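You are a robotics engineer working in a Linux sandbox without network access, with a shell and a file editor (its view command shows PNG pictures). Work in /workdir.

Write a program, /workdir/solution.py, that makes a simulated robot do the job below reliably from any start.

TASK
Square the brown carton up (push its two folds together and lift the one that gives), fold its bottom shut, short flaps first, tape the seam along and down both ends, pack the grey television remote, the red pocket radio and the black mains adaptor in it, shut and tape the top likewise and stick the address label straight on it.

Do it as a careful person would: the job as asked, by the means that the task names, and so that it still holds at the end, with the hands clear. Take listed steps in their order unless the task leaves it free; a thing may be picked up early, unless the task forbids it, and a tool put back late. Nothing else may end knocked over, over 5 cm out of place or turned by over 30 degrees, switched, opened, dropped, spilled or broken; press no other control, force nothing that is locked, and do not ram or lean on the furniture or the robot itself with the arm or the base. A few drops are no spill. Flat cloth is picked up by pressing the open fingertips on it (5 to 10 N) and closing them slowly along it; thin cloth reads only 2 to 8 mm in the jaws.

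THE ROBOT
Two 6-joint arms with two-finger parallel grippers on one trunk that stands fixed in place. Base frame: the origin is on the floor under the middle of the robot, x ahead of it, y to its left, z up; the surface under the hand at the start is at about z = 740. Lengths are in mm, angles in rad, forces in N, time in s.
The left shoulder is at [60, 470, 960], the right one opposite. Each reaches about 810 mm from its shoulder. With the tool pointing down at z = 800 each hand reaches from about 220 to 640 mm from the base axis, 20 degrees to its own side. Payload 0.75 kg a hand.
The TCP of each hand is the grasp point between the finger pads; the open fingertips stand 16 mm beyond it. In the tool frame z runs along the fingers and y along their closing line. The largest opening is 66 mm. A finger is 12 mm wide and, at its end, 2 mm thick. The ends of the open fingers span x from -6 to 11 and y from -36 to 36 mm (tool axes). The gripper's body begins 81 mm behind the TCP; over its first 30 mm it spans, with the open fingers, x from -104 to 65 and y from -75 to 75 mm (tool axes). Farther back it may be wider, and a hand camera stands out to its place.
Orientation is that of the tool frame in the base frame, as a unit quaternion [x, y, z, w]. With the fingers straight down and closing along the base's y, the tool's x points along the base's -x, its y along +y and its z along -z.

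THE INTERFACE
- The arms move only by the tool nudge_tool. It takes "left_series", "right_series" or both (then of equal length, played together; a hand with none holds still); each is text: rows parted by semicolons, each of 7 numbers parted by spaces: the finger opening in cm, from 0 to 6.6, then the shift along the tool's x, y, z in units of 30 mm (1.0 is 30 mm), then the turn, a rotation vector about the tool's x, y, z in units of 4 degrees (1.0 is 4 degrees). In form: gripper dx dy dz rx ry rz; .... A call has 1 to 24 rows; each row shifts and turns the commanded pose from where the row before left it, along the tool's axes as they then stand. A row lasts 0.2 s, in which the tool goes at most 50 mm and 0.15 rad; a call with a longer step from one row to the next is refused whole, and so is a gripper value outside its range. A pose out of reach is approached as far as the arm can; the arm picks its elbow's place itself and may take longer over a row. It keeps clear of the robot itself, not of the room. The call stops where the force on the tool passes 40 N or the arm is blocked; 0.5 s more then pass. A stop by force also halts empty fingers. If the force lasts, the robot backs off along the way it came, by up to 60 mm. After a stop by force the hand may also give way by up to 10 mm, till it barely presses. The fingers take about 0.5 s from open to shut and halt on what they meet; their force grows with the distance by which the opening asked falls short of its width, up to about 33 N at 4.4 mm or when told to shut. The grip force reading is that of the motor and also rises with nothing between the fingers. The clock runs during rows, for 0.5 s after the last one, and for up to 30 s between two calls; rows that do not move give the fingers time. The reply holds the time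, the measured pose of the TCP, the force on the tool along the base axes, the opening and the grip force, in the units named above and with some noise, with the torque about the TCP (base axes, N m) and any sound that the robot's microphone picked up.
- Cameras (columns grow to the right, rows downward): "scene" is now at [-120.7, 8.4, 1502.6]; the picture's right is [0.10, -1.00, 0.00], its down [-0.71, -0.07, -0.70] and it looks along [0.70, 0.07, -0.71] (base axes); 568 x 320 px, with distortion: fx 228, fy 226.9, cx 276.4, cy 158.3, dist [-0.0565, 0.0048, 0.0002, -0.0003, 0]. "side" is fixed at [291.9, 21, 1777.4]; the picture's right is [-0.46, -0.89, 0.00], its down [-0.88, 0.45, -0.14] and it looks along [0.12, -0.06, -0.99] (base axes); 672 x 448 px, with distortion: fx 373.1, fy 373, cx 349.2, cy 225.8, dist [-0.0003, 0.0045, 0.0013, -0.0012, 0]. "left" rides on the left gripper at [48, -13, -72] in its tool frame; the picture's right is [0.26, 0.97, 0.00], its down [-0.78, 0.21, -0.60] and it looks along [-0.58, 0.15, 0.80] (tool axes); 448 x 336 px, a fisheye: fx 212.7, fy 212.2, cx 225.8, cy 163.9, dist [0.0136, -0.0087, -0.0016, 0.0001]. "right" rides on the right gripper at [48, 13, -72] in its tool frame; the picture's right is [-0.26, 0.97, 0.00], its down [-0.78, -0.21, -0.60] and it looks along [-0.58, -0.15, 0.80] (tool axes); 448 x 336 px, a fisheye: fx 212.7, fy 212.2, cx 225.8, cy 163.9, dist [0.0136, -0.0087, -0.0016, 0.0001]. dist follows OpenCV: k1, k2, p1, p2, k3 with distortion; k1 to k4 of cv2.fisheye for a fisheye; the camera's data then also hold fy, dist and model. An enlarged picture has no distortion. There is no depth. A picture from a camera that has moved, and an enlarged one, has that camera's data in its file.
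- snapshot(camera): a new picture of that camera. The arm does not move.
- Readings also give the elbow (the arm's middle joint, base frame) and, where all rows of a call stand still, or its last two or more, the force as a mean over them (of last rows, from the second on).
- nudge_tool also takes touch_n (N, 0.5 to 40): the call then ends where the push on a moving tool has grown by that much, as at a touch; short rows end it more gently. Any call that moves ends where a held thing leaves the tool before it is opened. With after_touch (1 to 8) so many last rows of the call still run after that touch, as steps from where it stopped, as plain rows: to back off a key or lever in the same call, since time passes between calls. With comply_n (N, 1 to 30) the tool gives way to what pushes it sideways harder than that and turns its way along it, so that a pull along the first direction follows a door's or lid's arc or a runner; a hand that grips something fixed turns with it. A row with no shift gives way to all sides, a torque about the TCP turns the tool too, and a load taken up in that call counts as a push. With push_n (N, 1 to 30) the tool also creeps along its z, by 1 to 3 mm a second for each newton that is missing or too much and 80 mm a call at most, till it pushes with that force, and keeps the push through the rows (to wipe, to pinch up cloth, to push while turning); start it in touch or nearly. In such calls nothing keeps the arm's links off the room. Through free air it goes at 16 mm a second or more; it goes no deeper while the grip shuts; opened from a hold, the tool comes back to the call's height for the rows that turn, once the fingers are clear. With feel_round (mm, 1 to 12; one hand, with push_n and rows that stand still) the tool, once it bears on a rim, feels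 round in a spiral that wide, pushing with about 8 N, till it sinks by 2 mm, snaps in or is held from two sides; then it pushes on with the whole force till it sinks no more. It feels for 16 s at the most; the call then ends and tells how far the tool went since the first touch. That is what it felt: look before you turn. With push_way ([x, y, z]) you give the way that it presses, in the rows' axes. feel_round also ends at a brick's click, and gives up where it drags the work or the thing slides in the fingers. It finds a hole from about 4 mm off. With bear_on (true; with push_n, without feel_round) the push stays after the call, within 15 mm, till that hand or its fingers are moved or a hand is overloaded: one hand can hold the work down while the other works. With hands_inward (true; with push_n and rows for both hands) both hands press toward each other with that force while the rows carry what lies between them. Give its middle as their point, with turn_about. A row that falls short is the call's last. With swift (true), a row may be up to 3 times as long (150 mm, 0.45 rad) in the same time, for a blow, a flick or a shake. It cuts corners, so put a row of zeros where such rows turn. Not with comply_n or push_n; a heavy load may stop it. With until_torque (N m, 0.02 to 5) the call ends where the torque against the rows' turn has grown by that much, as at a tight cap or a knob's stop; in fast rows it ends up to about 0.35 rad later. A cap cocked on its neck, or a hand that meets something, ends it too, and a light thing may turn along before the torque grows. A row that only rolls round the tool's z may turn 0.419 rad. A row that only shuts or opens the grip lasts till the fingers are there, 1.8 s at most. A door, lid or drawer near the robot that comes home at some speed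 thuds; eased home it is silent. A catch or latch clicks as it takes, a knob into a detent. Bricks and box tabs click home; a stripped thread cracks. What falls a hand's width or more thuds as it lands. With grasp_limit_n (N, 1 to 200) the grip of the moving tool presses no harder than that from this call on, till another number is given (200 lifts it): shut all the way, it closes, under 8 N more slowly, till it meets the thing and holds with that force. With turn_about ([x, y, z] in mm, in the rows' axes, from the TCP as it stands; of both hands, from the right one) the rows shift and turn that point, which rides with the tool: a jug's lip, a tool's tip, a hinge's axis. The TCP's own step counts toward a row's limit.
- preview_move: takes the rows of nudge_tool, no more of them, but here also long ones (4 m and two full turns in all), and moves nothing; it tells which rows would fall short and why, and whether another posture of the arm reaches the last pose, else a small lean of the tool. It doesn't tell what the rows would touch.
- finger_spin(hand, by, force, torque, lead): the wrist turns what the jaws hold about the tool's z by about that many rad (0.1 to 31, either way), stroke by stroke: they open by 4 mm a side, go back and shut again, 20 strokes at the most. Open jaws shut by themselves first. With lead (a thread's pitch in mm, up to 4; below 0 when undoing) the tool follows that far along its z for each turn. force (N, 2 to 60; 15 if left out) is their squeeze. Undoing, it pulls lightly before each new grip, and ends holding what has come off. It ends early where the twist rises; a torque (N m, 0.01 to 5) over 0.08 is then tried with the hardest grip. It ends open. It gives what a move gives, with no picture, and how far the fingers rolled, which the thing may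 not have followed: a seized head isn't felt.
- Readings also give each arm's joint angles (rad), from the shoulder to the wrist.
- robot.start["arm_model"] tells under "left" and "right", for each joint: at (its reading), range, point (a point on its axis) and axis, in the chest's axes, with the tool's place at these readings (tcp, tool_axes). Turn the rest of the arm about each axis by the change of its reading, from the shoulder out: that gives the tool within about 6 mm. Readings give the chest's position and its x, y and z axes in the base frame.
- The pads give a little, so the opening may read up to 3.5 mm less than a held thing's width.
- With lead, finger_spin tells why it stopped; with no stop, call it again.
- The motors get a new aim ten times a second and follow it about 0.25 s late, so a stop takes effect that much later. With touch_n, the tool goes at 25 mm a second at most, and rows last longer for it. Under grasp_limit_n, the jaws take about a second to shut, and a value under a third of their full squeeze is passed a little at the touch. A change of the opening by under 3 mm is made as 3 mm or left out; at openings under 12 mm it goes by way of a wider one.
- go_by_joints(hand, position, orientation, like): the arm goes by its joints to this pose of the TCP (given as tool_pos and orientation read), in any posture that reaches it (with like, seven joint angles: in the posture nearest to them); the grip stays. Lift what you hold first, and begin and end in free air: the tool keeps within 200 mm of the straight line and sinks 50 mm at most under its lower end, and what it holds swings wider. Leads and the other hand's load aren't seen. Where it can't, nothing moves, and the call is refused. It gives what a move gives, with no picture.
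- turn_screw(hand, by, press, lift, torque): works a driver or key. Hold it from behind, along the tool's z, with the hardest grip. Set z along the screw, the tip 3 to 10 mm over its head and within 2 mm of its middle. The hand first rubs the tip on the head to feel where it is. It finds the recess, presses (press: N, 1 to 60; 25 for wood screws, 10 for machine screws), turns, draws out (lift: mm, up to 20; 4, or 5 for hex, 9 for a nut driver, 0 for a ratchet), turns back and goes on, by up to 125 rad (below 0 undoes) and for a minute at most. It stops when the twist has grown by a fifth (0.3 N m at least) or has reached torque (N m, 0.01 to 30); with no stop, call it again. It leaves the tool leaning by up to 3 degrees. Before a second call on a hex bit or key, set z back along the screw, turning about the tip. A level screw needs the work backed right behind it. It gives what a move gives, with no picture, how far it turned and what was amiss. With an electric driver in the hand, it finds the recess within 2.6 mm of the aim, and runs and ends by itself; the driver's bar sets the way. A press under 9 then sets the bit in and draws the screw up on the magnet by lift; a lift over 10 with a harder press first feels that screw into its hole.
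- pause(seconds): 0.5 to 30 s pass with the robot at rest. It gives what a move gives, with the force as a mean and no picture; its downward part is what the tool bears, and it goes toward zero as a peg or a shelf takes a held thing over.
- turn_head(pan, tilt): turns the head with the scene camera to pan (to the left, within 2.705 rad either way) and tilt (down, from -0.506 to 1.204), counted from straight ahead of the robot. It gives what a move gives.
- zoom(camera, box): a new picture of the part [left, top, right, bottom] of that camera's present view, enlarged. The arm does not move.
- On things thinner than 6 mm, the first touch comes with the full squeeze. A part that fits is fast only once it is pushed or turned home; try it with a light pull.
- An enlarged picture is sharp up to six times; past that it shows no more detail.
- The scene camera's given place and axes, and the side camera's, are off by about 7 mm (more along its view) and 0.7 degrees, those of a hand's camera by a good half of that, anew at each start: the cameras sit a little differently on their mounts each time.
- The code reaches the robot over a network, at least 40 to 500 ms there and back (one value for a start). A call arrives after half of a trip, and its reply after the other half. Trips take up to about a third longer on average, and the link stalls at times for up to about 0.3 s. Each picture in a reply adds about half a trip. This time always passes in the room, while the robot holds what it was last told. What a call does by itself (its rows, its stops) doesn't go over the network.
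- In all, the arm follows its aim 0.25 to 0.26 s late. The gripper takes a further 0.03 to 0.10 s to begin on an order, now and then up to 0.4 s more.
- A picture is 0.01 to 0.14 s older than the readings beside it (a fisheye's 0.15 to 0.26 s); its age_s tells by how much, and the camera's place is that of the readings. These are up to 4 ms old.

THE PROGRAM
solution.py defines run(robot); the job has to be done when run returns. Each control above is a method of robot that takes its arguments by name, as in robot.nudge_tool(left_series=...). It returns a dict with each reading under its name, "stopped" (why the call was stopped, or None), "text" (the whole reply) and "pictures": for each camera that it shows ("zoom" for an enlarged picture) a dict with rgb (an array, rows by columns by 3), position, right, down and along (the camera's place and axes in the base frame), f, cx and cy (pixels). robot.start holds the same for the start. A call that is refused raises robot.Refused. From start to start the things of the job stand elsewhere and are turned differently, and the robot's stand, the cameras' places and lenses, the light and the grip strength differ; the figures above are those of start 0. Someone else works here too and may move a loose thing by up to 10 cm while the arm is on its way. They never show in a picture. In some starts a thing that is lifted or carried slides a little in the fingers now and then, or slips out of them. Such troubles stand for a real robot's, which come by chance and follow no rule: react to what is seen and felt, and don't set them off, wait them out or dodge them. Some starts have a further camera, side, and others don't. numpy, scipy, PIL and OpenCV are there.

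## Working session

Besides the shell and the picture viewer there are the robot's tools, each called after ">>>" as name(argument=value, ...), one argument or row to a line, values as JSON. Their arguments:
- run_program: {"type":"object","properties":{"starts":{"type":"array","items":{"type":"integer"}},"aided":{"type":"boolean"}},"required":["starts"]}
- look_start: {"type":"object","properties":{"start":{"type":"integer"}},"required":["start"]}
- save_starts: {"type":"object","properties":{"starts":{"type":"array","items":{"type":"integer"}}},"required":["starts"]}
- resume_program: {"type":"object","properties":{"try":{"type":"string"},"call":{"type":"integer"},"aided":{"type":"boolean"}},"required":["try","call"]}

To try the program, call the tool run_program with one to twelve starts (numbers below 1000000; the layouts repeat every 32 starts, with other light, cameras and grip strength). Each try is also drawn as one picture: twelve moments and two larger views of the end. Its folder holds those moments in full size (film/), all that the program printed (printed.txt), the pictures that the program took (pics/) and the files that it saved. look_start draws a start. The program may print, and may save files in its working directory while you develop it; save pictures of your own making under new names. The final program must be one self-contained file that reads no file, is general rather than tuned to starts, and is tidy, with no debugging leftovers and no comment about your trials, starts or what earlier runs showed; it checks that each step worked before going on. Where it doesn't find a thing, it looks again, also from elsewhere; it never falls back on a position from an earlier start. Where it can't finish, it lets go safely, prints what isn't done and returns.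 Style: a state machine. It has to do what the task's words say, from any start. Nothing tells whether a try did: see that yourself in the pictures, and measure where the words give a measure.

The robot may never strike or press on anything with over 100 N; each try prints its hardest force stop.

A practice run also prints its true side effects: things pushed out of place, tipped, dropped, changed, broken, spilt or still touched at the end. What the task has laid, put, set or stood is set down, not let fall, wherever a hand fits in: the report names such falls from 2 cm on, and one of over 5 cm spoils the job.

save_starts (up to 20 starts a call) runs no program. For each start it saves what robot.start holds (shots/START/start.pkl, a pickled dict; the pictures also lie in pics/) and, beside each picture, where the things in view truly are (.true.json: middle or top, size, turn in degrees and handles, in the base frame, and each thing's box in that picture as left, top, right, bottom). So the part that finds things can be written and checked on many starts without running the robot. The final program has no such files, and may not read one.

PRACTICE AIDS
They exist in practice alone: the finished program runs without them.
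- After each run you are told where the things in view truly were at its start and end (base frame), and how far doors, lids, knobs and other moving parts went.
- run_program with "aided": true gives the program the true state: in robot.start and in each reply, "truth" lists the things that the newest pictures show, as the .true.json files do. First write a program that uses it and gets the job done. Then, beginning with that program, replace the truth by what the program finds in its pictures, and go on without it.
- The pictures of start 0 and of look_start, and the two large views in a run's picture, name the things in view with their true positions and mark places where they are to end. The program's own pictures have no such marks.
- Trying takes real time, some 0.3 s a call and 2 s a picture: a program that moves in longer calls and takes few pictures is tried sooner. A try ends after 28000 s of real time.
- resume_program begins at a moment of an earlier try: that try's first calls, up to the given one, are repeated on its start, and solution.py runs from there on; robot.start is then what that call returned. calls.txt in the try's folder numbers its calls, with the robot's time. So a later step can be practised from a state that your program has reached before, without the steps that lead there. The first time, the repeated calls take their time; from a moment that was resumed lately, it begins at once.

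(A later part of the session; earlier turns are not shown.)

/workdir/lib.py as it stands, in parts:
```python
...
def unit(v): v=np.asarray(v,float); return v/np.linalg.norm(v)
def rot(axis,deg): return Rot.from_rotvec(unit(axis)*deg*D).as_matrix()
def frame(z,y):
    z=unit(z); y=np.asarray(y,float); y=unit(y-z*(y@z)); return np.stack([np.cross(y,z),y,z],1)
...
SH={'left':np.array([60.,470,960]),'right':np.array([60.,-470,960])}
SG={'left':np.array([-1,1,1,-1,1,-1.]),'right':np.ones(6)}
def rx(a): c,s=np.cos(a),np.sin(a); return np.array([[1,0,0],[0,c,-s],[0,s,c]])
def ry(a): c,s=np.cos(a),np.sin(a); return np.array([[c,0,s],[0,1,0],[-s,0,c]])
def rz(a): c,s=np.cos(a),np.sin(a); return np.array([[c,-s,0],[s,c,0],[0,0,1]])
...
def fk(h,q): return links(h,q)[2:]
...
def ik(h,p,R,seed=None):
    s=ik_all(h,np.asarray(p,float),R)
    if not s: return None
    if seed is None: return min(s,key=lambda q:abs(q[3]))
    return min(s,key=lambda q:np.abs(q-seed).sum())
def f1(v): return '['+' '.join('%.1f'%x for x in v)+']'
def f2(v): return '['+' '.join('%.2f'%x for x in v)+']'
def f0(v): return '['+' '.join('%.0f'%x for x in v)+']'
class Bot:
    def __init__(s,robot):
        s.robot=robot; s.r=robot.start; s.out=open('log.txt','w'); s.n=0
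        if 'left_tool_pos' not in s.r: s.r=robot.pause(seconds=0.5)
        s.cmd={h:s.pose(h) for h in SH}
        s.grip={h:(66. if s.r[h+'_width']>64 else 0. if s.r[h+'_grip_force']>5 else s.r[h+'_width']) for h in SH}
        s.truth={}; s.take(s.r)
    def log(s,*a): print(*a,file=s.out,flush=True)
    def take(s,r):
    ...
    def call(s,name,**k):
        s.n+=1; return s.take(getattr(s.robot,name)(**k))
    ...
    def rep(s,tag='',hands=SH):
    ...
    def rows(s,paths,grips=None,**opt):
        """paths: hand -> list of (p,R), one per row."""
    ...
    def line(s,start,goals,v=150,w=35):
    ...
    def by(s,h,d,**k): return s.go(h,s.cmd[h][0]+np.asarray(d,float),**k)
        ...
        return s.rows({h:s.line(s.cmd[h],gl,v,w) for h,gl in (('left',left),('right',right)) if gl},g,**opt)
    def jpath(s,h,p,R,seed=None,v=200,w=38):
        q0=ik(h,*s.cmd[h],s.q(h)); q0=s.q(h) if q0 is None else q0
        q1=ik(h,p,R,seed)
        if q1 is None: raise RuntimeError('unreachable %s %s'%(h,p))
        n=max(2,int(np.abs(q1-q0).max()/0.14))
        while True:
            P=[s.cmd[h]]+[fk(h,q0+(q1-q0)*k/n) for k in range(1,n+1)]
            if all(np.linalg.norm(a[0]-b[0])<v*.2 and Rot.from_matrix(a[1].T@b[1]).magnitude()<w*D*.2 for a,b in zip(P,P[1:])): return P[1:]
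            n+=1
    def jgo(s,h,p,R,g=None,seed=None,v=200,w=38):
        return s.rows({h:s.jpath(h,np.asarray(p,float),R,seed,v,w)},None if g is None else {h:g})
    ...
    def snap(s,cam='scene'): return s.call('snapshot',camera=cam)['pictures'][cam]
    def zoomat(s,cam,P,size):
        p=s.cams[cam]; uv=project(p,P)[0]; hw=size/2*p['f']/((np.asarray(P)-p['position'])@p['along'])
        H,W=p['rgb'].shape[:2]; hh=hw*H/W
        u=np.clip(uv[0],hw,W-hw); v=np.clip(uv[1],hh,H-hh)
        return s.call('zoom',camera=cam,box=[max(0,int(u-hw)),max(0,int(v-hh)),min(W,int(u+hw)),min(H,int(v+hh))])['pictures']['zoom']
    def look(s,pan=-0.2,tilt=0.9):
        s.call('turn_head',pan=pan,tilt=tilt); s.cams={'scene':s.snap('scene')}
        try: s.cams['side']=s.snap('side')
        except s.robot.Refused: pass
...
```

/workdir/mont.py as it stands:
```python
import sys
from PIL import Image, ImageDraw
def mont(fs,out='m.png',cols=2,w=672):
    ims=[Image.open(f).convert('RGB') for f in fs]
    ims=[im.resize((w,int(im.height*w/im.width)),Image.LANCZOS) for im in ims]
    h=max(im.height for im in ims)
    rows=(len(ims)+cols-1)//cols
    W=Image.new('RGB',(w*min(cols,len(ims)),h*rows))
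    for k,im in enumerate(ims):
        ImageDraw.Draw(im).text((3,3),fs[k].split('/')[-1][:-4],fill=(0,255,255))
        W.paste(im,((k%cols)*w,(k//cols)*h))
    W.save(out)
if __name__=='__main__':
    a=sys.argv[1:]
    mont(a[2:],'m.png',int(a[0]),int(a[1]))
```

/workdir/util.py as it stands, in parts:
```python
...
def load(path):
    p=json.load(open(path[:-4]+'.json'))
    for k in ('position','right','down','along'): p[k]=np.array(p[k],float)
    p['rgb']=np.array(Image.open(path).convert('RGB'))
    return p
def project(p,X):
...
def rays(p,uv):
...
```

View /workdir/m.png

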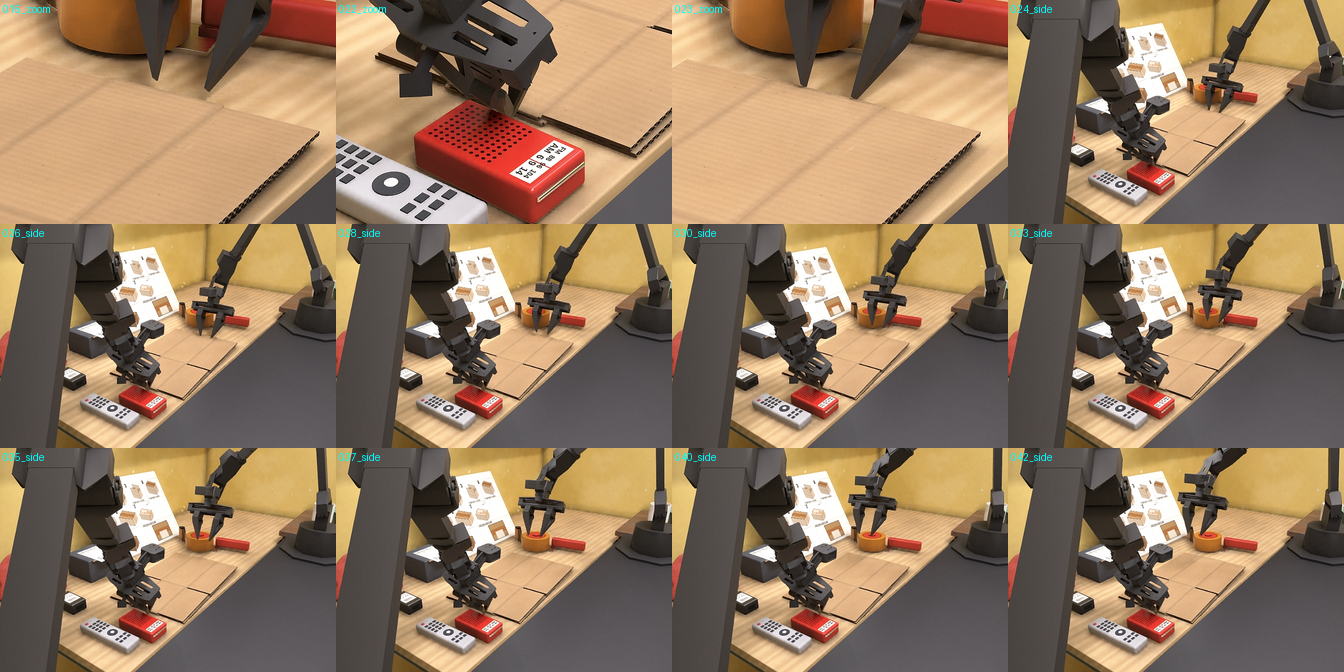

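```bash
cd /workdir; cat > truecam.py <<'E'
from lib import *
from scipy.optimize import least_squares
def corners(t):
    s=np.array(t['size'])/2; c=np.array(t['centre'],float)
    P=np.array([[a,b,d] for a in(-1,1) for b in (-1,1) for d in (-1,1)])*s
    return c+P@rot(Z,t['yaw']).T
def moved(p,x):
    R=Rot.from_rotvec(x[3:]*D).as_matrix()
    return dict(p,position=p['position']+x[:3],right=R@p['right'],down=R@p['down'],along=R@p['along'])
GOOD=('grey television remote','red pocket radio','black mains adaptor','label feeder','red tape gun')
def boxres(p,things):
    H,W=p['rgb'].shape[:2]; r=[]
    for t in things:
        if t['name'] in GOOD and 'box' in t:
            uv=project(p,corners(t)); b=np.r_[uv.min(0),uv.max(0)]; B=np.array(t['box'],float)
            ok=np.array([B[0]>1,B[1]>1,B[2]<W-2,B[3]<H-2])
            r+=list((b-B)[ok])
    return np.array(r)
def fitcam(p,things):
    s=least_squares(lambda x:np.r_[boxres(moved(p,x),things),x[:3]/30,x[3:]/10],np.zeros(6),loss='soft_l1')
    return s.x,boxres(moved(p,s.x),things)
E
python3 -c "
from truecam import *
for i in range(0,32,2):
  for c in ('scene','left','right'):
    p=load(f'shots/{i}/pics/000_{c}.png'); T=json.load(open(f'shots/{i}/pics/000_{c}.true.json'))['things']
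    x,r=fitcam(p,T); print(i,c,f1(x),len(r),'%.2f'%r.std(),end=' | ')
  print()
"
```

```text
0 scene [15.5 2.2 54.3 0.2 2.8 -0.7] 20 2.88 | 0 left [-33.8 -21.4 -22.7 6.4 -7.2 -4.0] 15 9.35 | 0 right [-36.2 84.7 -39.3 -10.8 -11.9 5.4] 17 17.55 | 
2 scene [-8.4 -4.0 31.9 -0.6 0.9 0.3] 16 0.67 | 2 left [-20.1 -21.3 -15.1 4.4 -2.6 -2.4] 16 6.77 | 2 right [-21.9 90.4 -29.0 -5.3 -4.0 -1.6] 16 9.77 | 
4 scene [-40.2 3.5 11.7 0.3 -1.2 -0.7] 16 4.70 | 4 left [3.0 -2.8 9.2 -1.3 3.0 0.2] 15 8.69 | 4 right [-71.3 107.8 -57.3 -8.9 -14.2 -7.9] 12 15.29 | 
6 scene [-9.1 0.7 37.0 0.5 1.8 0.2] 16 0.87 | 6 left [-7.2 -13.7 -7.2 2.6 -1.7 1.4] 16 1.60 | 6 right [-14.2 64.9 -34.3 -5.4 -3.1 -6.9] 12 7.76 | 
8 scene [-3.3 1.5 11.8 -0.9 0.5 -0.2] 12 0.49 | 8 left [-10.6 -15.7 -0.4 0.7 0.0 0.4] 12 0.92 | 8 right [-31.6 -4.2 -81.1 4.3 -16.4 13.7] 7 6.67 | 
10 scene [-3.2 0.0 4.0 0.4 -0.3 -0.5] 12 0.25 | 10 left [10.4 -12.3 15.3 0.5 6.7 1.4] 12 0.75 | 10 right [-44.1 31.7 -113.6 10.9 -7.7 -11.8] 11 9.99 | 
12 scene [-4.3 -15.2 12.1 1.6 0.4 -0.3] 12 0.48 | 12 left [2.6 -9.1 7.0 2.1 -0.6 0.7] 12 0.77 | 12 right [66.8 13.3 0.1 0.1 11.0 -7.0] 8 2.06 | 
14 scene [-5.2 3.9 48.1 -0.1 1.5 -0.8] 16 4.25 | 14 left [-11.6 35.2 -8.4 -9.5 -0.5 -0.6] 15 1.63 | 14 right [8.9 14.4 29.9 -1.8 2.4 -0.5] 13 15.44 | 
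16 scene [-30.4 6.8 22.2 0.5 -0.9 -1.2] 16 5.94 | 16 left [-0.1 -24.9 -5.9 6.5 -2.3 1.0] 15 14.24 | 16 right [-4.9 77.3 -0.0 -6.3 -1.3 -3.5] 14 12.51 | 
18 scene [0.6 6.9 40.5 -1.1 1.6 0.2] 20 4.86 | 18 left [-14.9 -13.8 -0.2 3.5 0.9 1.1] 19 16.97 | 18 right [-41.7 76.7 -58.2 -7.5 -9.6 -1.0] 19 11.25 | 
20 scene [-12.9 -21.0 3.4 2.1 -0.7 -0.1] 16 0.84 | 20 left [-20.1 -32.4 -3.6 6.1 0.1 -1.8] 16 4.73 | 20 right [-23.0 0.3 25.7 0.4 0.4 -2.9] 13 16.48 | 
22 scene [-15.4 1.7 11.4 -0.8 -0.1 0.3] 12 0.66 | 22 left [-11.5 -14.7 -4.0 2.7 -3.5 1.4] 12 0.86 | 22 right [-46.2 54.1 -141.2 4.9 -20.1 5.5] 8 2.47 | 
24 scene [9.9 -8.0 44.5 0.0 2.6 0.5] 20 3.19 | 24 left [-4.4 -28.0 -1.1 7.5 -2.5 -4.6] 19 18.50 | 24 right [10.1 82.5 -14.7 -5.3 2.1 -11.0] 16 10.93 | 
26 scene [-38.2 6.1 14.8 0.5 -0.6 -1.9] 16 6.21 | 26 left [-8.0 -21.5 -3.9 6.4 -1.9 1.5] 15 8.59 | 26 right [-103.6 116.8 -68.5 -10.4 -16.0 -4.7] 12 10.45 | 
28 scene [-10.2 -1.2 19.2 -0.3 0.1 1.2] 12 0.56 | 28 left [-3.3 -25.3 -0.8 4.3 0.9 -1.0] 12 0.96 | 28 right [91.8 10.3 -49.3 3.4 14.9 -5.7] 8 2.71 | 
30 scene [-38.1 -9.3 27.6 1.2 -1.6 0.2] 16 5.15 | 30 left [3.9 -6.3 5.6 1.9 -0.4 -2.0] 15 9.85 | 30 right [86.3 50.9 2.5 0.5 13.9 -3.1] 13 14.09 | 
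```

```bash
cd /workdir; cat > solution.py <<'E'
import sys; sys.path.insert(0,'/workdir')
from lib import *
import pickle
PARK={'left':(np.array([300.,480,1080]),frame(-Z,Y)),'right':(np.array([300.,-620,1120]),frame(-Z,Y))}
def run(robot):
    b=Bot(robot); data=[]
    b.rows({h:b.jpath(h,*PARK[h]) for h in SH}); b.look(-0.2,0.85)
    c=np.array(b.truth['inside']['top'],float)
    for P,s in (((c[0]+120,c[1]-50,760),900),((c[0]+300,c[1]-180,830),500),((c[0]+100,c[1]+180,760),500),((c[0]+60,c[1]-300,760),500)):
        data.append(dict(h='scene',pic=b.zoomat('scene',P,s)))
    rng=np.random.default_rng(1)
    for h in SH:
        k=0
        while k<22:
            p=np.array([rng.uniform(280,480),rng.uniform(-100,200) if h=='left' else rng.uniform(-450,0),rng.uniform(880,1050)])
            tgt=np.array([c[0]+rng.uniform(50,300),c[1]+rng.uniform(-200,150),760])
            R=frame(-Z+np.r_[rng.uniform(-.3,1.2),rng.uniform(-.8,.8),0]*(3 if k%5==4 else 1),rot(Z,rng.uniform(-180,180))@Y)
            cam=p+R@np.array([48,0,-72]); al=R@unit([-.58,0.15 if h=='left' else -.15,.8])
            q=ik(h,p,R)
            if q is None or al@unit(tgt-cam)<0.87 or abs(q[3])>1.7 or abs(q[5])>2.7 or abs(q[4])<.25 or (R[2,2]>-.6 and p[2]<940): continue
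            k+=1
            b.by(h,Z*max(0,1000-b.cmd[h][0][2]))
            b.jgo(h,p,R); b.call('pause',seconds=0.5); b.rep('pose',[h])
            data.append(dict(h=h,r={k:v for k,v in b.r.items() if k.startswith(h)},cmd=b.cmd[h],pic=b.snap(h)))
        b.by(h,Z*max(0,1000-b.cmd[h][0][2])); b.jgo(h,*PARK[h])
    pickle.dump(dict(data=data,truth=b.truth),open('cal.pkl','wb'))
E
```

```text
(no output)
```

>>> run_program(
  starts=[0,13,1],
  aided=true,
)

```text
start 0: the program ran to its end; ended at 288 s after 198 calls; force stops 0; side effects: none; picture: runs/007_start0/film.png
truly, at the start (base frame, mm): brown carton middle [375.0, -80.0, 742.0], turned -90.0 degrees; grey television remote middle [340.0, 175.0, 750.0], turned -90.0 degrees; brown carton inside top [335.0, -80.0, 818.0], turned -90.0 degrees; red pocket radio middle [320.0, 92.0, 754.0], turned -90.0 degrees; black mains adaptor middle [495.0, 130.0, 755.0], turned -90.0 degrees; address label middle [579.0, -50.0, 815.0], turned -90.0 degrees; brown carton back wall middle [375.0, -230.0, 751.0], turned to 178.0 degrees (shut 90.0, open 0.0); brown carton back top flap middle [459.0, -230.0, 751.0], turned to 0.0 degrees (shut 90.0, open 0.0); brown carton back bottom flap middle [291.0, -230.0, 751.0], turned to 0.0 degrees (shut 90.0, open 0.0); brown carton left wall middle [375.0, -45.0, 748.0], turned to 2.0 degrees (shut 90.0, open 0.0); brown carton front top flap middle [459.0, -80.0, 742.0], turned to 0.0 degrees (shut 90.0, open 0.0); brown carton front bottom flap middle [291.0, -80.0, 742.0], turned to 0.0 degrees (shut 90.0, open 0.0); brown carton left top flap middle [455.0, -45.0, 748.0], turned to 0.0 degrees (shut 90.0, open 0.0); brown carton left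 bottom flap middle [295.0, -45.0, 748.0], turned to 0.0 degrees (shut 90.0, open 0.0); label feeder middle [605.0, -50.0, 777.0], turned -90.0 degrees; red tape gun middle [405.0, -460.0, 769.0], turned 10.0 degrees
truly, at the end (base frame, mm): brown carton middle [375.0, -80.0, 742.0], turned -90.0 degrees; grey television remote middle [340.0, 175.0, 750.0], turned -90.0 degrees; brown carton inside top [335.0, -80.0, 818.0], turned -90.0 degrees; red pocket radio middle [320.0, 92.0, 754.0], turned -90.0 degrees; black mains adaptor middle [495.0, 130.0, 755.0], turned -90.0 degrees; address label middle [579.0, -50.0, 815.0], turned -90.0 degrees; mug middle [70.0, -810.0, 847.0], turned 110.0 degrees; red tape gun middle [405.0, -460.0, 769.0], turned 10.0 degrees; brass thumb nut middle [542.0, -420.0, 1374.0], turned -90.0 degrees; ribbed board rest middle [645.0, -610.0, 1370.0], turned -90.0 degrees; brass thumb nut middle [542.0, -374.0, 1374.0], turned -90.0 degrees
truly, parts that move: brown carton back wall turns from 90 (shut) to 0 (open) degrees: 178 at the start, 178 to 178 on the way, 178 at the end; brown carton back top flap turns from 90 (shut) to 0 (open) degrees: 0 at the start, 0 to 0 on the way, 0 at the end; brown carton back bottom flap turns from 90 (shut) to 0 (open) degrees: 0 at the start, 0 to 0 on the way, 0 at the end; brown carton left wall turns from 90 (shut) to 0 (open) degrees: 2 at the start, 2 to 2 on the way, 2 at the end; brown carton front top flap turns from 90 (shut) to 0 (open) degrees: 0 at the start, 0 to 0 on the way, 0 at the end; brown carton front bottom flap turns from 90 (shut) to 0 (open) degrees: 0 at the start, 0 to 0 on the way, 0 at the end; brown carton left top flap turns from 90 (shut) to 0 (open) degrees: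 0 at the start, 0 to 0 on the way, 0 at the end; brown carton left bottom flap turns from 90 (shut) to 0 (open) degrees: 0 at the start, 0 to 0 on the way, 0 at the end

start 13: the simulator could not run this start; take another

start 1: the program ran to its end; ended at 272 s after 194 calls; force stops 0; side effects: none; picture: runs/007_start1/film.png
truly, at the start (base frame, mm): brown carton middle [477.0, -202.0, 742.0], turned -92.0 degrees; grey television remote middle [407.0, 142.0, 750.0], turned 93.0 degrees; brown carton inside top [437.0, -201.0, 818.0], turned -92.0 degrees; red pocket radio middle [424.0, 43.0, 754.0], turned -76.0 degrees; black mains adaptor middle [537.0, 67.0, 755.0], turned -88.0 degrees; address label middle [653.0, -79.0, 815.0], turned -97.0 degrees; brown carton left bottom flap middle [398.0, -164.0, 748.0], turned to 0.0 degrees (shut 90.0, open 0.0); brown carton front bottom flap middle [393.0, -199.0, 742.0], turned to 0.0 degrees (shut 90.0, open 0.0); brown carton left wall middle [478.0, -167.0, 748.0], turned to 2.0 degrees (shut 90.0, open 0.0); brown carton back bottom flap middle [388.0, -349.0, 751.0], turned to 0.0 degrees (shut 90.0, open 0.0); brown carton back wall middle [472.0, -352.0, 751.0], turned to 178.0 degrees (shut 90.0, open 0.0); brown carton right bottom flap middle [391.0, -384.0, 744.0], turned to -0.0 degrees (shut 90.0, open 0.0); brown carton left top flap middle [558.0, -169.0, 748.0], turned to 0.0 degrees (shut 90.0, open 0.0); brown carton front top flap middle [560.0, -204.0, 742.0], turned to 0.0 degrees (shut 90.0, open 0.0); brown carton back top flap middle [556.0, -354.0, 751.0], turned to 0.0 degrees (shut 90.0, open 0.0); white spinner cap middle [595.0, -264.0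, 1378.0], turned -90.0 degrees
truly, at the end (base frame, mm): brown carton middle [477.0, -202.0, 742.0], turned -92.0 degrees; grey television remote middle [407.0, 142.0, 750.0], turned 93.0 degrees; brown carton inside top [437.0, -201.0, 818.0], turned -92.0 degrees; red pocket radio middle [424.0, 43.0, 754.0], turned -76.0 degrees; black mains adaptor middle [537.0, 67.0, 755.0], turned -88.0 degrees; address label middle [653.0, -79.0, 815.0], turned -97.0 degrees; red tape gun middle [442.0, -540.0, 769.0], turned 15.0 degrees; mug middle [120.0, -860.0, 847.0], turned 110.0 degrees; brown carton right bottom flap middle [391.0, -384.0, 744.0], turned to -0.0 degrees (shut 90.0, open 0.0)
truly, parts that move: brown carton left bottom flap turns from 90 (shut) to 0 (open) degrees: 0 at the start, 0 to 0 on the way, 0 at the end; brown carton front bottom flap turns from 90 (shut) to 0 (open) degrees: 0 at the start, 0 to 0 on the way, 0 at the end; brown carton left wall turns from 90 (shut) to 0 (open) degrees: 2 at the start, 2 to 2 on the way, 2 at the end; brown carton back bottom flap turns from 90 (shut) to 0 (open) degrees: 0 at the start, 0 to 0 on the way, 0 at the end; brown carton back wall turns from 90 (shut) to 0 (open) degrees: 178 at the start, 178 to 178 on the way, 178 at the end; brown carton right bottom flap turns from 90 (shut) to 0 (open) degrees: -0 at the start, -0 to -0 on the way, -0 at the end; brown carton left top flap turns from 90 (shut) to 0 (open) degrees: 0 at the start, 0 to 0 on the way, 0 at the end; brown carton front top flap turns from 90 (shut) to 0 (open) degrees: 0 at the start, 0 to 0 on the way, 0 at the end
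```

```bash
cd /workdir; ls runs; cat runs/007_start13/log.txt | tail -3; ls runs/007_start13/pics | wc -l; python3 mont.py 5 270 $(ls runs/007_start0/pics/*zoom.png) $(ls runs/007_start0/pics/*left.png | sed -n 2,9p) $(ls runs/007_start0/pics/*right.png | sed -n 2,9p); cut -c1-90 runs/007_start0/log.txt | awk 'NR%4==0'
```

```text
003_start1
004_start0
005_start13
006_start13
007_start0
007_start1
007_start13
#155 pose t=234 | R p[354 -226 932] e[3 1 -3] r[-1 0 -1] F[8 11 -1] w66.0/0
#159 pose t=240 | R p[321 -183 979] e[-0 -2 1] r[-0 -0 -0] F[-6 -10 -2] w66.0/0
#163 pose t=244 | R p[352 -121 900] e[2 -2 2] r[-0 -0 -0] F[-19 -22 -2] w66.0/0
94
#23 pose t=28 | L p[401 174 990] e[2 -2 -7] r[0 1 0] F[12 -9 1] w65.9/0
#40 pose t=53 | L p[430 -61 1023] e[1 1 6] r[-0 -0 0] F[-1 2 4] w65.9/0
#56 pose t=69 | L p[450 -31 910] e[-1 3 1] r[0 0 -0] F[-10 18 1] w65.9/0
#73 pose t=98 | L p[441 -13 921] e[-0 1 3] r[0 -0 0] F[-9 15 2] w65.9/0
#90 pose t=122 | L p[467 142 943] e[2 -1 -10] r[1 1 -0] F[10 -10 -7] w65.9/0
#110 pose t=159 | R p[377 -133 1017] e[-1 1 -11] r[-1 1 0] F[8 8 -1] w65.9/0
#127 pose t=184 | R p[323 -184 982] e[2 -4 4] r[0 -1 0] F[-6 -12 -4] w65.9/0
#143 pose t=204 | R p[303 -18 953] e[2 -3 3] r[0 -0 -0] F[-1 -18 2] w65.9/0
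#159 pose t=223 | R p[404 -356 931] e[2 0 -3] r[-0 0 -0] F[8 10 -4] w65.9/0
#175 pose t=246 | R p[476 -239 1023] e[-2 -0 4] r[0 -1 0] F[-21 -11 -9] w65.9/0
#194 pose t=281 | R p[401 -410 992] e[1 0 -2] r[1 0 0] F[12 -1 1] w65.9/0
```

View /workdir/m.png

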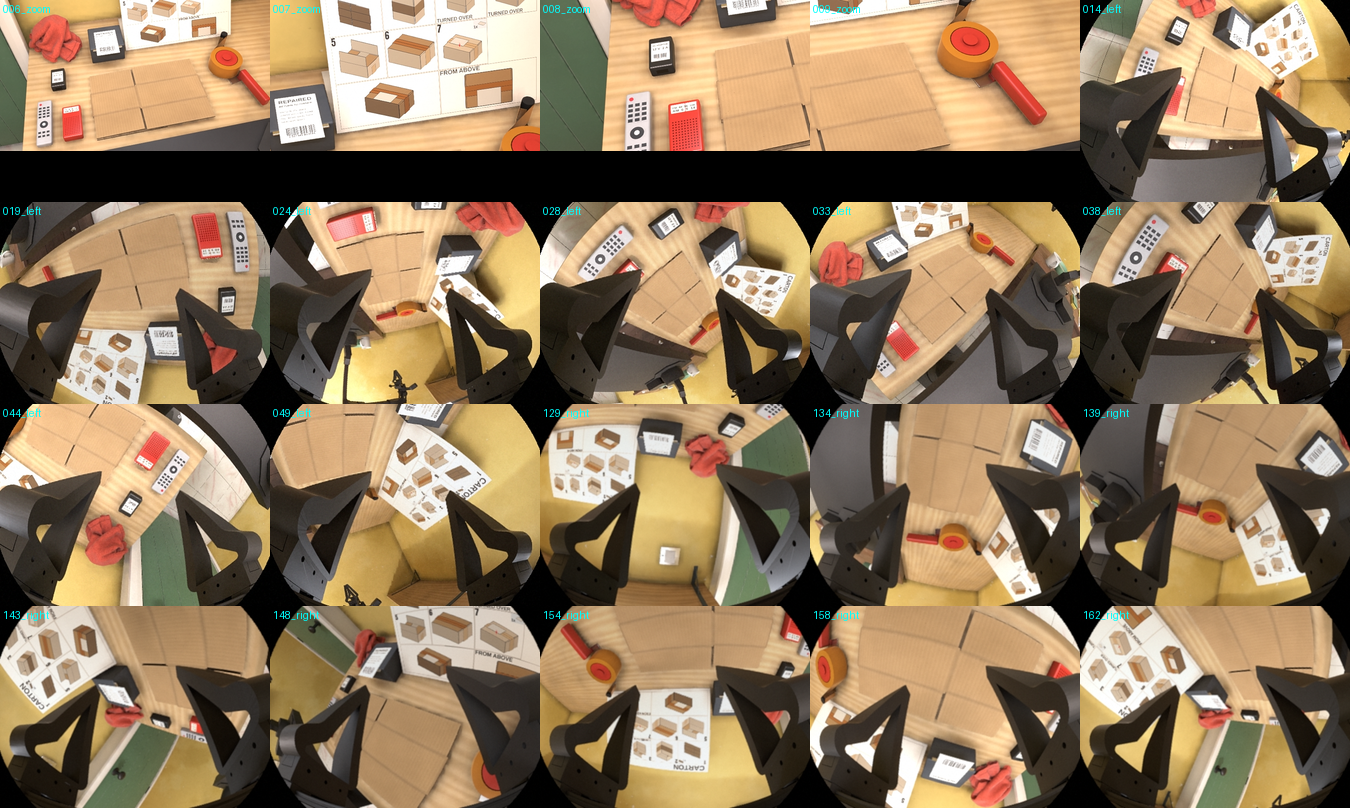

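```bash
cd /workdir; for d in runs/007_*; do echo $d; ls -lt --time-style=full-iso $d $d/pics | awk '{print $6,$7,$9}' | cut -c1-19,30- | grep -E "log|printed|calls|film.png|solution"; ls -lt --time-style=full-iso $d/pics | sed -n '2p;$p' | awk '{print $6,$7,$9}'; done; cat runs/007_start13/printed.txt | tail; tail -3 runs/007_start13/calls.txt; ps aux --sort=-%cpu | head -5 | cut -c1-200
```

```text
runs/007_start0
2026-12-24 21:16:31 log.txt
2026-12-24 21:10:12 printed.txt
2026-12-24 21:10:11 solution.py
1970-01-01 00:00:00 calls.txt
1970-01-01 00:00:00 film.png
1970-01-01 00:00:00.000000000 000_left.json
1970-01-01 00:00:00.000000000 228_right.png
runs/007_start1
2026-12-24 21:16:12 log.txt
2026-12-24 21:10:17 printed.txt
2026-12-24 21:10:17 solution.py
1970-01-01 00:00:00 calls.txt
1970-01-01 00:00:00 film.png
1970-01-01 00:00:00.000000000 000_left.json
1970-01-01 00:00:00.000000000 224_right.png
runs/007_start13
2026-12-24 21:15:24 log.txt
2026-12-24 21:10:12 printed.txt
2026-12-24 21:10:12 solution.py
1970-01-01 00:00:00.000000000 000_left.json
1970-01-01 00:00:00.000000000 193_right.png
USER       PID %CPU %MEM    VSZ   RSS TTY      STAT START   TIME COMMAND
root         1  0.1  0.3  64704 12616 ?        S<Ll Dec24   0:55 /process_api --firecracker-init --addr 0.0.0.0:2024 --max-ws-buffer-size 32768 --block-local-connections --log-vsock-port 5002 --contro
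root      1538  0.1  0.0      0     0 ?        I    04:56   0:00 [kdamond.0]
root        41  0.0  0.0      0     0 ?        S    Dec24   0:02 [kcompactd0]tail: cannot open 'runs/007_start13/calls.txt' for reading: No such file or directory
```

```bash
cd /workdir; cat > /tmp/rep.py <<'E'
import sys; sys.path.insert(0,'/workdir')
from lib import *
c=np.array([343.,-132,818]); rng=np.random.default_rng(1)
for h in SH:
    k=0;tries=0
    while k<22 and tries<60000:
        tries+=1
        p=np.array([rng.uniform(280,480),rng.uniform(-100,200) if h=='left' else rng.uniform(-450,0),rng.uniform(880,1050)])
        tgt=np.array([c[0]+rng.uniform(50,300),c[1]+rng.uniform(-200,150),760])
        R=frame(-Z+np.r_[rng.uniform(-.3,1.2),rng.uniform(-.8,.8),0]*(3 if k%5==4 else 1),rot(Z,rng.uniform(-180,180))@Y)
        cam=p+R@np.array([48,0,-72]); al=R@unit([-.58,0.15 if h=='left' else -.15,.8])
        q=ik(h,p,R)
        if q is None or al@unit(tgt-cam)<0.87 or abs(q[3])>1.7 or abs(q[5])>2.7 or abs(q[4])<.25 or (R[2,2]>-.6 and p[2]<940): continue
        k+=1
        up=ik(h,p+Z*max(0,1000-p[2]),R)
        if h=='right' and k>12: print(h,k,f0(p),f2(q),'raised:',None if up is None else f2(up))
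E
timeout 100 python3 /tmp/rep.py
```

```text
right 13 [352 -227 935] [0.89 -0.09 2.24 -0.70 0.61 -0.04] raised: [0.89 -0.19 2.11 -0.54 0.80 -0.25]
right 14 [321 -181 978] [0.98 0.12 1.73 -0.30 1.29 1.01] raised: [0.98 0.10 1.68 -0.30 1.36 0.98]
right 15 [350 -119 898] [0.86 0.91 0.78 0.04 2.07 0.32] raised: None
right 16 [309 -349 1025] [0.39 -0.14 1.86 0.09 1.61 -0.38] raised: [0.39 -0.14 1.86 0.09 1.61 -0.38]
right 17 [282 -45 886] [1.13 0.38 1.66 -0.14 0.88 2.06] raised: [1.13 0.27 1.43 -0.12 1.22 2.01]
right 18 [456 -378 883] [0.03 0.11 2.25 1.07 0.48 2.43] raised: [0.03 -0.12 2.06 0.63 0.76 2.97]
right 19 [383 -1 923] [0.86 0.56 1.29 0.39 0.97 0.28] raised: [0.86 0.51 1.11 0.34 1.18 0.38]
right 20 [301 -14 950] [1.46 0.78 1.24 -1.23 1.65 -1.67] raised: [1.46 0.70 1.20 -1.24 1.69 -1.78]
right 21 [429 -145 956] [0.93 0.21 1.85 -0.89 0.71 -1.20] raised: [0.93 0.15 1.77 -0.78 0.80 -1.35]
right 22 [313 -30 931] [1.33 0.77 1.03 -0.77 1.69 2.14] raised: [1.33 0.73 0.88 -0.80 1.83 2.00]
```

```bash
cd /workdir; python3 - <<'E'
s=open('lib.py').read()
a=s.index("    def jpath("); b=s.index("    def jgo(")
s=s[:a]+'''    def jpath(s,h,p,R,seed=None,v=200,w=38):
        q0=ik(h,*s.cmd[h],s.q(h)); q0=s.q(h) if q0 is None else q0
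        q1=ik(h,p,R,seed)
        if q1 is None: raise RuntimeError('unreachable %s %s'%(h,p))
        n=max(2,int(np.abs(q1-q0).max()/0.14))
        for n in range(n,n+80):
            P=[fk(h,q0+(q1-q0)*k/n) for k in range(n+1)]
            if all(np.linalg.norm(a[0]-b[0])<v*.2 and Rot.from_matrix(a[1].T@b[1]).magnitude()<w*D*.2 for a,b in zip(P,P[1:])): break
        return s.line(s.cmd[h],P[1:],240,42)
'''+s[b:]
s=s.replace("s.robot=robot; s.r=robot.start;","watchdog(limit); s.robot=robot; s.r=robot.start;").replace("def __init__(s,robot):","def __init__(s,robot,limit=900):")
s=s.replace("class Bot:",'''def watchdog(limit):
    import threading, os, time
    def kill():
        time.sleep(limit); print('WATCHDOG',flush=True); os._exit(3)
    threading.Thread(target=kill,daemon=True).start()
class Bot:''')
open('lib.py','w').write(s)
E
cat > ba.py <<'E'
import pickle,sys,time
from lib import *
from scipy.optimize import least_squares
from scipy.sparse import lil_matrix
def feats(d):
    data=pickle.load(open(d+'/cal.pkl','rb'))['data']
    sift=cv2.SIFT_create(1500,contrastThreshold=0.02)
    masks={}
    for h in SH:
        G=np.stack([e['pic']['rgb'].max(2) for e in data if e['h']==h])
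        m=(np.percentile(G,80,axis=0)>120).astype(np.uint8); masks[h]=cv2.erode(m,np.ones((9,9)))
    for e in data:
        p=e['pic']; g=cv2.cvtColor(p['rgb'],cv2.COLOR_RGB2GRAY)
        k,des=sift.detectAndCompute(g,masks.get(e['h']))
        e['uv']=np.array([q.pt for q in k])-0.25; des=np.sqrt(des/des.sum(1,keepdims=True)); e['des']=des
        e['ray']=rays(p,e['uv']); e['A']=np.stack([p['right'],p['down'],p['along']],1); e['loc']=e['ray']@e['A']
    M=[]
    for i,a in enumerate(data):
        for j,b in enumerate(data[:i]):
            S=a['des']@b['des'].T; o=np.argsort(-S,1)[:,:2]; r=np.arange(len(S))
            d1,d2=np.sqrt(2-2*S[r,o[:,0]].clip(max=1)),np.sqrt(2-2*S[r,o[:,1]].clip(max=1))
            ok=(d1<.75*d2)&(S.argmax(0)[o[:,0]]==r)
            t=b['pic']['position']-a['pic']['position']
            if np.linalg.norm(t)<20: continue
            for u in r[ok]:
                v=o[u,0]; ra,rb=a['ray'][u],b['ray'][v]
                s=np.linalg.lstsq(np.stack([ra,-rb],1),t,rcond=None)[0]
                gap=np.linalg.norm(s[0]*ra-s[1]*rb-t)
                if min(s)>80 and max(s)<1500 and gap<15+.1*min(s): M.append((i,j,*a['loc'][u],*b['loc'][v]))
    return data,np.array(M)
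def epi(P,A,M):
    i,j=M[:,0].astype(int),M[:,1].astype(int)
    a=np.einsum('nij,nj->ni',A[i],M[:,2:5]); b=np.einsum('nij,nj->ni',A[j],M[:,5:8]); t=P[j]-P[i]
    return (np.cross(a,b)*t).sum(1)/np.sqrt((np.cross(t,a)**2).sum(1)+(np.cross(t,b)**2).sum(1))*212
if __name__=='__main__':
    d=sys.argv[1]; data,M=feats(d); print(len(M),np.bincount(M[:,:2].astype(int).ravel()))
    n=len(data); P0=np.array([e['pic']['position'] for e in data]); A0=np.array([e['A'] for e in data])
    idx=np.array([0 if e['h']=='scene' else k-3 for k,e in enumerate(data)]); m=idx.max()+1
    def pose(x):
        x=x.reshape(-1,6)[idx]; return P0+x[:,:3],Rot.from_rotvec(x[:,3:]*D).as_matrix()@A0
    S=lil_matrix((len(M)+6*m,6*m),dtype=int)
    for k,(i,j) in enumerate(idx[M[:,:2].astype(int)]): S[k,6*i:6*i+6]=1; S[k,6*j:6*j+6]=1
    S[np.arange(len(M),len(M)+6*m),np.arange(6*m)]=1
    sg=np.tile([30,30,30,10,10,10.],m); sg[:6]=[7,7,7,.7,.7,.7]
    x=np.zeros(6*m)
    for sc in (8,3,1,.5):
        x=least_squares(lambda x:np.r_[epi(*pose(x),M),x/sg*.5],x,jac_sparsity=S,loss='cauchy',f_scale=sc,max_nfev=40,x_scale=sg).x
        r=epi(*pose(x),M); print(sc,np.median(abs(r)),(abs(r)<1).mean())
    P,A=pose(x); good=np.bincount(M[abs(r)<1,:2].astype(int).ravel(),minlength=n)
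    for k,e in enumerate(data):
        e['P'],e['Atrue'],e['good']=P[k],A[k],good[k]
        for key in ('des','ray','loc','uv'): del e[key]
    pickle.dump((data,M[abs(r)<1.5]),open(d+'/ba.pkl','wb'))
    for k,e in enumerate(data[3:],3):
        if k%2==1: print(e['h'],good[k],f0(x.reshape(-1,6)[idx[k],:3]),f1(x.reshape(-1,6)[idx[k],3:]),f2(e['r'][e['h']+'_joint angles']) if 'r' in e else '')
E
time timeout 500 python3 ba.py runs/007_start0; timeout 250 python3 ba.py runs/007_start1 | head -8
```

```text
24381 [1042  763  484  118 1301 1537  718 1215 1238 1445  798 1425 1102 1155
 1611  867 1733  768  411  721  752  939  956 1306 1813  595 1591  522
  778 1581  920 1384  470 1383  901 1209  430 1013 1596 1079 1001 1518
  834  750  648  260 1365  716]
8 0.591968988324156 0.6920963044994053
3 0.3991107268272256 0.7990648455764735
1 0.3329256209138902 0.8329847012017555
0.5 0.3020278851980482 0.8443049915918133
scene 60 [-1 -0 -1] [-0.0 0.4 -0.1] 
left 1331 [4 -1 -2] [1.8 -1.0 -3.2] [0.87 0.68 0.00 0.81 0.43 1.55 0.40]
left 1003 [4 1 -4] [3.5 -0.6 -3.7] [0.68 0.02 0.00 1.88 0.12 0.70 -1.67]
left 1239 [4 -4 -1] [3.4 -1.1 -4.1] [0.84 -0.07 0.00 2.21 -0.17 0.28 -1.48]
left 1279 [4 -1 -0] [3.7 -2.0 -1.6] [1.03 0.65 0.00 0.87 -0.29 1.00 -0.37]
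left 987 [-4 -1 -2] [1.6 -1.0 -4.9] [0.72 0.33 0.00 1.80 1.04 0.81 -0.61]
left 720 [2 -3 1] [3.9 -0.5 -3.2] [1.04 0.72 0.00 1.15 -0.64 0.79 0.63]
left 628 [2 2 -4] [2.3 -0.1 -3.0] [0.66 0.41 0.00 1.11 0.24 1.62 0.41]
left 513 [2 -5 2] [2.8 -1.6 -3.4] [1.02 0.56 0.00 1.46 -0.88 0.50 -2.21]
left 755 [4 -4 4] [2.4 -1.1 -3.8] [1.29 0.27 0.00 1.85 -0.85 1.13 -0.21]
left 1089 [0 -15 -1] [3.4 0.6 -4.6] [0.87 0.32 0.00 2.09 0.89 -0.70 2.61]
left 456 [1 -3 -3] [2.6 -0.0 -4.1] [0.85 0.86 0.00 0.87 0.29 1.06 0.55]
right 400 [4 -1 -2] [-1.0 -1.9 3.1] [0.74 0.43 0.00 1.12 0.17 1.68 1.92]
right 1414 [-0 5 5] [-1.2 -0.7 5.5] [0.89 -0.07 0.00 2.23 -0.70 0.62 -0.03]
right 1261 [3 1 3] [-1.1 -1.6 4.4] [0.98 0.10 0.00 1.74 -0.31 1.29 1.00]
right 1217 [1 1 4] [-2.2 -2.5 3.8] [0.61 -0.27 0.00 2.29 -0.16 0.62 -0.59]
right 1063 [-12 9 3] [-1.3 1.5 6.0] [1.45 0.77 0.00 1.25 -1.24 1.66 -1.67]
right 867 [3 2 -3] [-0.4 -1.4 4.8] [0.99 0.55 0.00 1.17 -0.41 1.94 0.19]
right 1004 [1 7 -2] [-1.4 1.2 6.2] [0.76 0.05 0.00 2.26 -1.16 1.01 -0.91]
right 1327 [0 -6 6] [-4.4 -2.4 1.6] [0.10 -0.59 0.00 2.33 0.32 0.81 -1.70]
right 616 [6 -1 0] [-1.1 -3.0 3.0] [0.52 0.58 0.00 0.85 -0.03 1.89 -1.18]
right 162 [1 -4 -2] [-4.5 -0.9 2.0] [0.54 0.04 0.00 2.08 1.43 0.93 0.89]
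right 566 [-0 -6 0] [-5.5 0.1 1.7] [-0.04 -0.39 0.00 2.44 0.92 0.49 2.07]
24234 [1311  559  535  240 1241 1194  795 1074  921 1238 1021  914 1402 1554
  927 1296  885 1365  815  907  878  930 1040 1057 1359  750 1196  685
 1259  759 1742  314  715 1031  718 1400 1585  935 1191 1294  605  624
 1061 1073  522 1738  640 1173]
8 0.3954775014484522 0.809853924238673
3 0.3068238961937396 0.8419163159197821
1 0.2831514821850622 0.8468680366427334
0.5 0.2741434299555987 0.8485598745564084
real	2m23.753s
user	2m44.297s
sys	0m0.300s
```

```bash
cd /workdir; cat > ba2.py <<'E'
import pickle,sys
from lib import *
def axes(h,q):
    g=SG[h]; q=q*g; A=rz(q[0]); B=A@ry(q[1]+q[2]-np.pi/2); C=B@rx(q[3]); E=C@ry(q[4])
    return np.stack([Z,A@Y,B@X,C@Y,E@X],1)
for d in ('runs/007_start0','runs/007_start1'):
    data,M=pickle.load(open(d+'/ba.pkl','rb'))
    for h in SH:
        E=[e for e in data if e['h']==h]
        W=[];J=[];Rs=[];dp=[];ps=[];F=[]
        for e in E:
            r=e['r']; R=Rot.from_quat(r[h+'_orientation']).as_matrix(); p=np.array(r[h+'_tool_pos']); q=np.delete(r[h+'_joint angles'],2)
            dR=e['Atrue']@e['A'].T; W.append(Rot.from_matrix(dR).as_rotvec()/D); J.append(axes(h,q)); Rs.append(R); ps.append(p)
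            dp.append(e['P']+dR@(p-e['pic']['position'])-p); F.append(r[h+'_mean force'])
        W=np.array(W);dp=np.array(dp);J=np.array(J);Rs=np.array(Rs);n=len(W)
        print(d,h,'w',f1(W.mean(0)),f1(W.std(0)),'dp',f1(dp.mean(0)),f1(dp.std(0)))
        I=np.tile(np.eye(3),(n,1,1))
        for name,B in (('joints',J),('base+tool',np.concatenate([I,Rs],2)),('joints+tool',np.concatenate([J,Rs[:,:,:2]],2)),('all',np.concatenate([J,Rs[:,:,:2],I[:,:,:2]],2))):
            x=np.linalg.lstsq(B.reshape(3*n,-1),W.ravel(),rcond=None)[0]; print('  w',name,f1(x),f2((W-B@x).std(0)))
        B=np.concatenate([I,Rs],2); x=np.linalg.lstsq(B.reshape(3*n,-1),dp.ravel(),rcond=None)[0]; print('  p',f1(x),f1((dp-B@x).std(0)))
E
python3 ba2.py
```

```text
runs/007_start0 left w [2.6 -0.9 -3.5] [0.9 1.0 0.9] dp [0.5 -1.2 -2.2] [3.7 4.2 4.2]
  w joints [-2.0 0.6 2.2 1.1 1.2] [0.60 0.52 0.36]
  w base+tool [2.2 -0.7 -3.1 -0.0 0.8 0.6] [0.62 0.87 0.82]
  w joints+tool [-2.0 0.7 2.0 0.9 1.3 -0.1 0.4] [0.49 0.49 0.35]
  w all [-0.5 0.5 3.9 0.8 2.5 -0.3 0.5 -1.4 2.0] [0.37 0.41 0.21]
  p [0.6 -2.1 -2.2 2.9 -0.3 0.4] [3.5 4.0 3.7]
runs/007_start0 right w [-1.5 -0.9 4.5] [1.5 1.2 1.6] dp [-0.5 3.4 1.5] [6.0 7.4 3.2]
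  w joints [2.0 2.2 -2.3 -3.3 -1.1] [0.82 0.64 0.47]
  w base+tool [-1.7 -0.8 4.2 0.4 -0.8 -0.0] [1.48 0.89 1.57]
  w joints+tool [1.7 2.1 -2.1 -3.2 -1.4 0.5 -0.1] [0.85 0.48 0.38]
  w all [1.9 -0.2 -2.5 -3.0 -1.1 0.6 -0.1 -1.5 2.0] [0.30 0.37 0.39]
  p [3.9 3.2 -7.4 -0.7 -0.7 -12.0] [2.6 6.0 3.6]
runs/007_start1 left w [-0.8 -0.0 1.3] [1.2 0.8 0.8] dp [-0.2 1.2 0.5] [1.6 2.3 2.4]
  w joints [-0.8 -0.3 1.0 0.0 -3.1] [0.21 0.24 0.15]
  w base+tool [0.5 -1.3 -1.5 0.4 0.1 -3.6] [0.24 0.27 0.31]
  w joints+tool [-0.7 -0.4 1.2 -0.1 -3.1 0.3 0.1] [0.10 0.20 0.13]
  w all [-0.2 -0.0 2.0 -0.1 -2.7 0.2 0.1 -0.9 0.5] [0.09 0.12 0.09]
  p [-1.6 -0.2 1.2 1.6 2.5 1.0] [1.6 1.9 1.5]
runs/007_start1 right w [1.0 1.1 -2.5] [0.9 0.7 1.0] dp [-1.5 -2.3 -1.5] [3.0 4.0 2.1]
  w joints [-0.9 -0.9 2.0 1.9 0.5] [0.41 0.37 0.36]
  w base+tool [1.0 1.0 -2.5 -0.5 0.2 -0.1] [0.97 0.60 0.93]
  w joints+tool [-0.8 -0.8 1.9 1.8 0.6 -0.4 -0.0] [0.36 0.31 0.26]
  w all [-0.2 -0.6 2.7 1.7 1.1 -0.5 -0.0 -0.6 -0.7] [0.24 0.28 0.28]
  p [-3.0 -1.9 1.7 0.6 1.3 4.4] [2.2 3.1 2.6]
```

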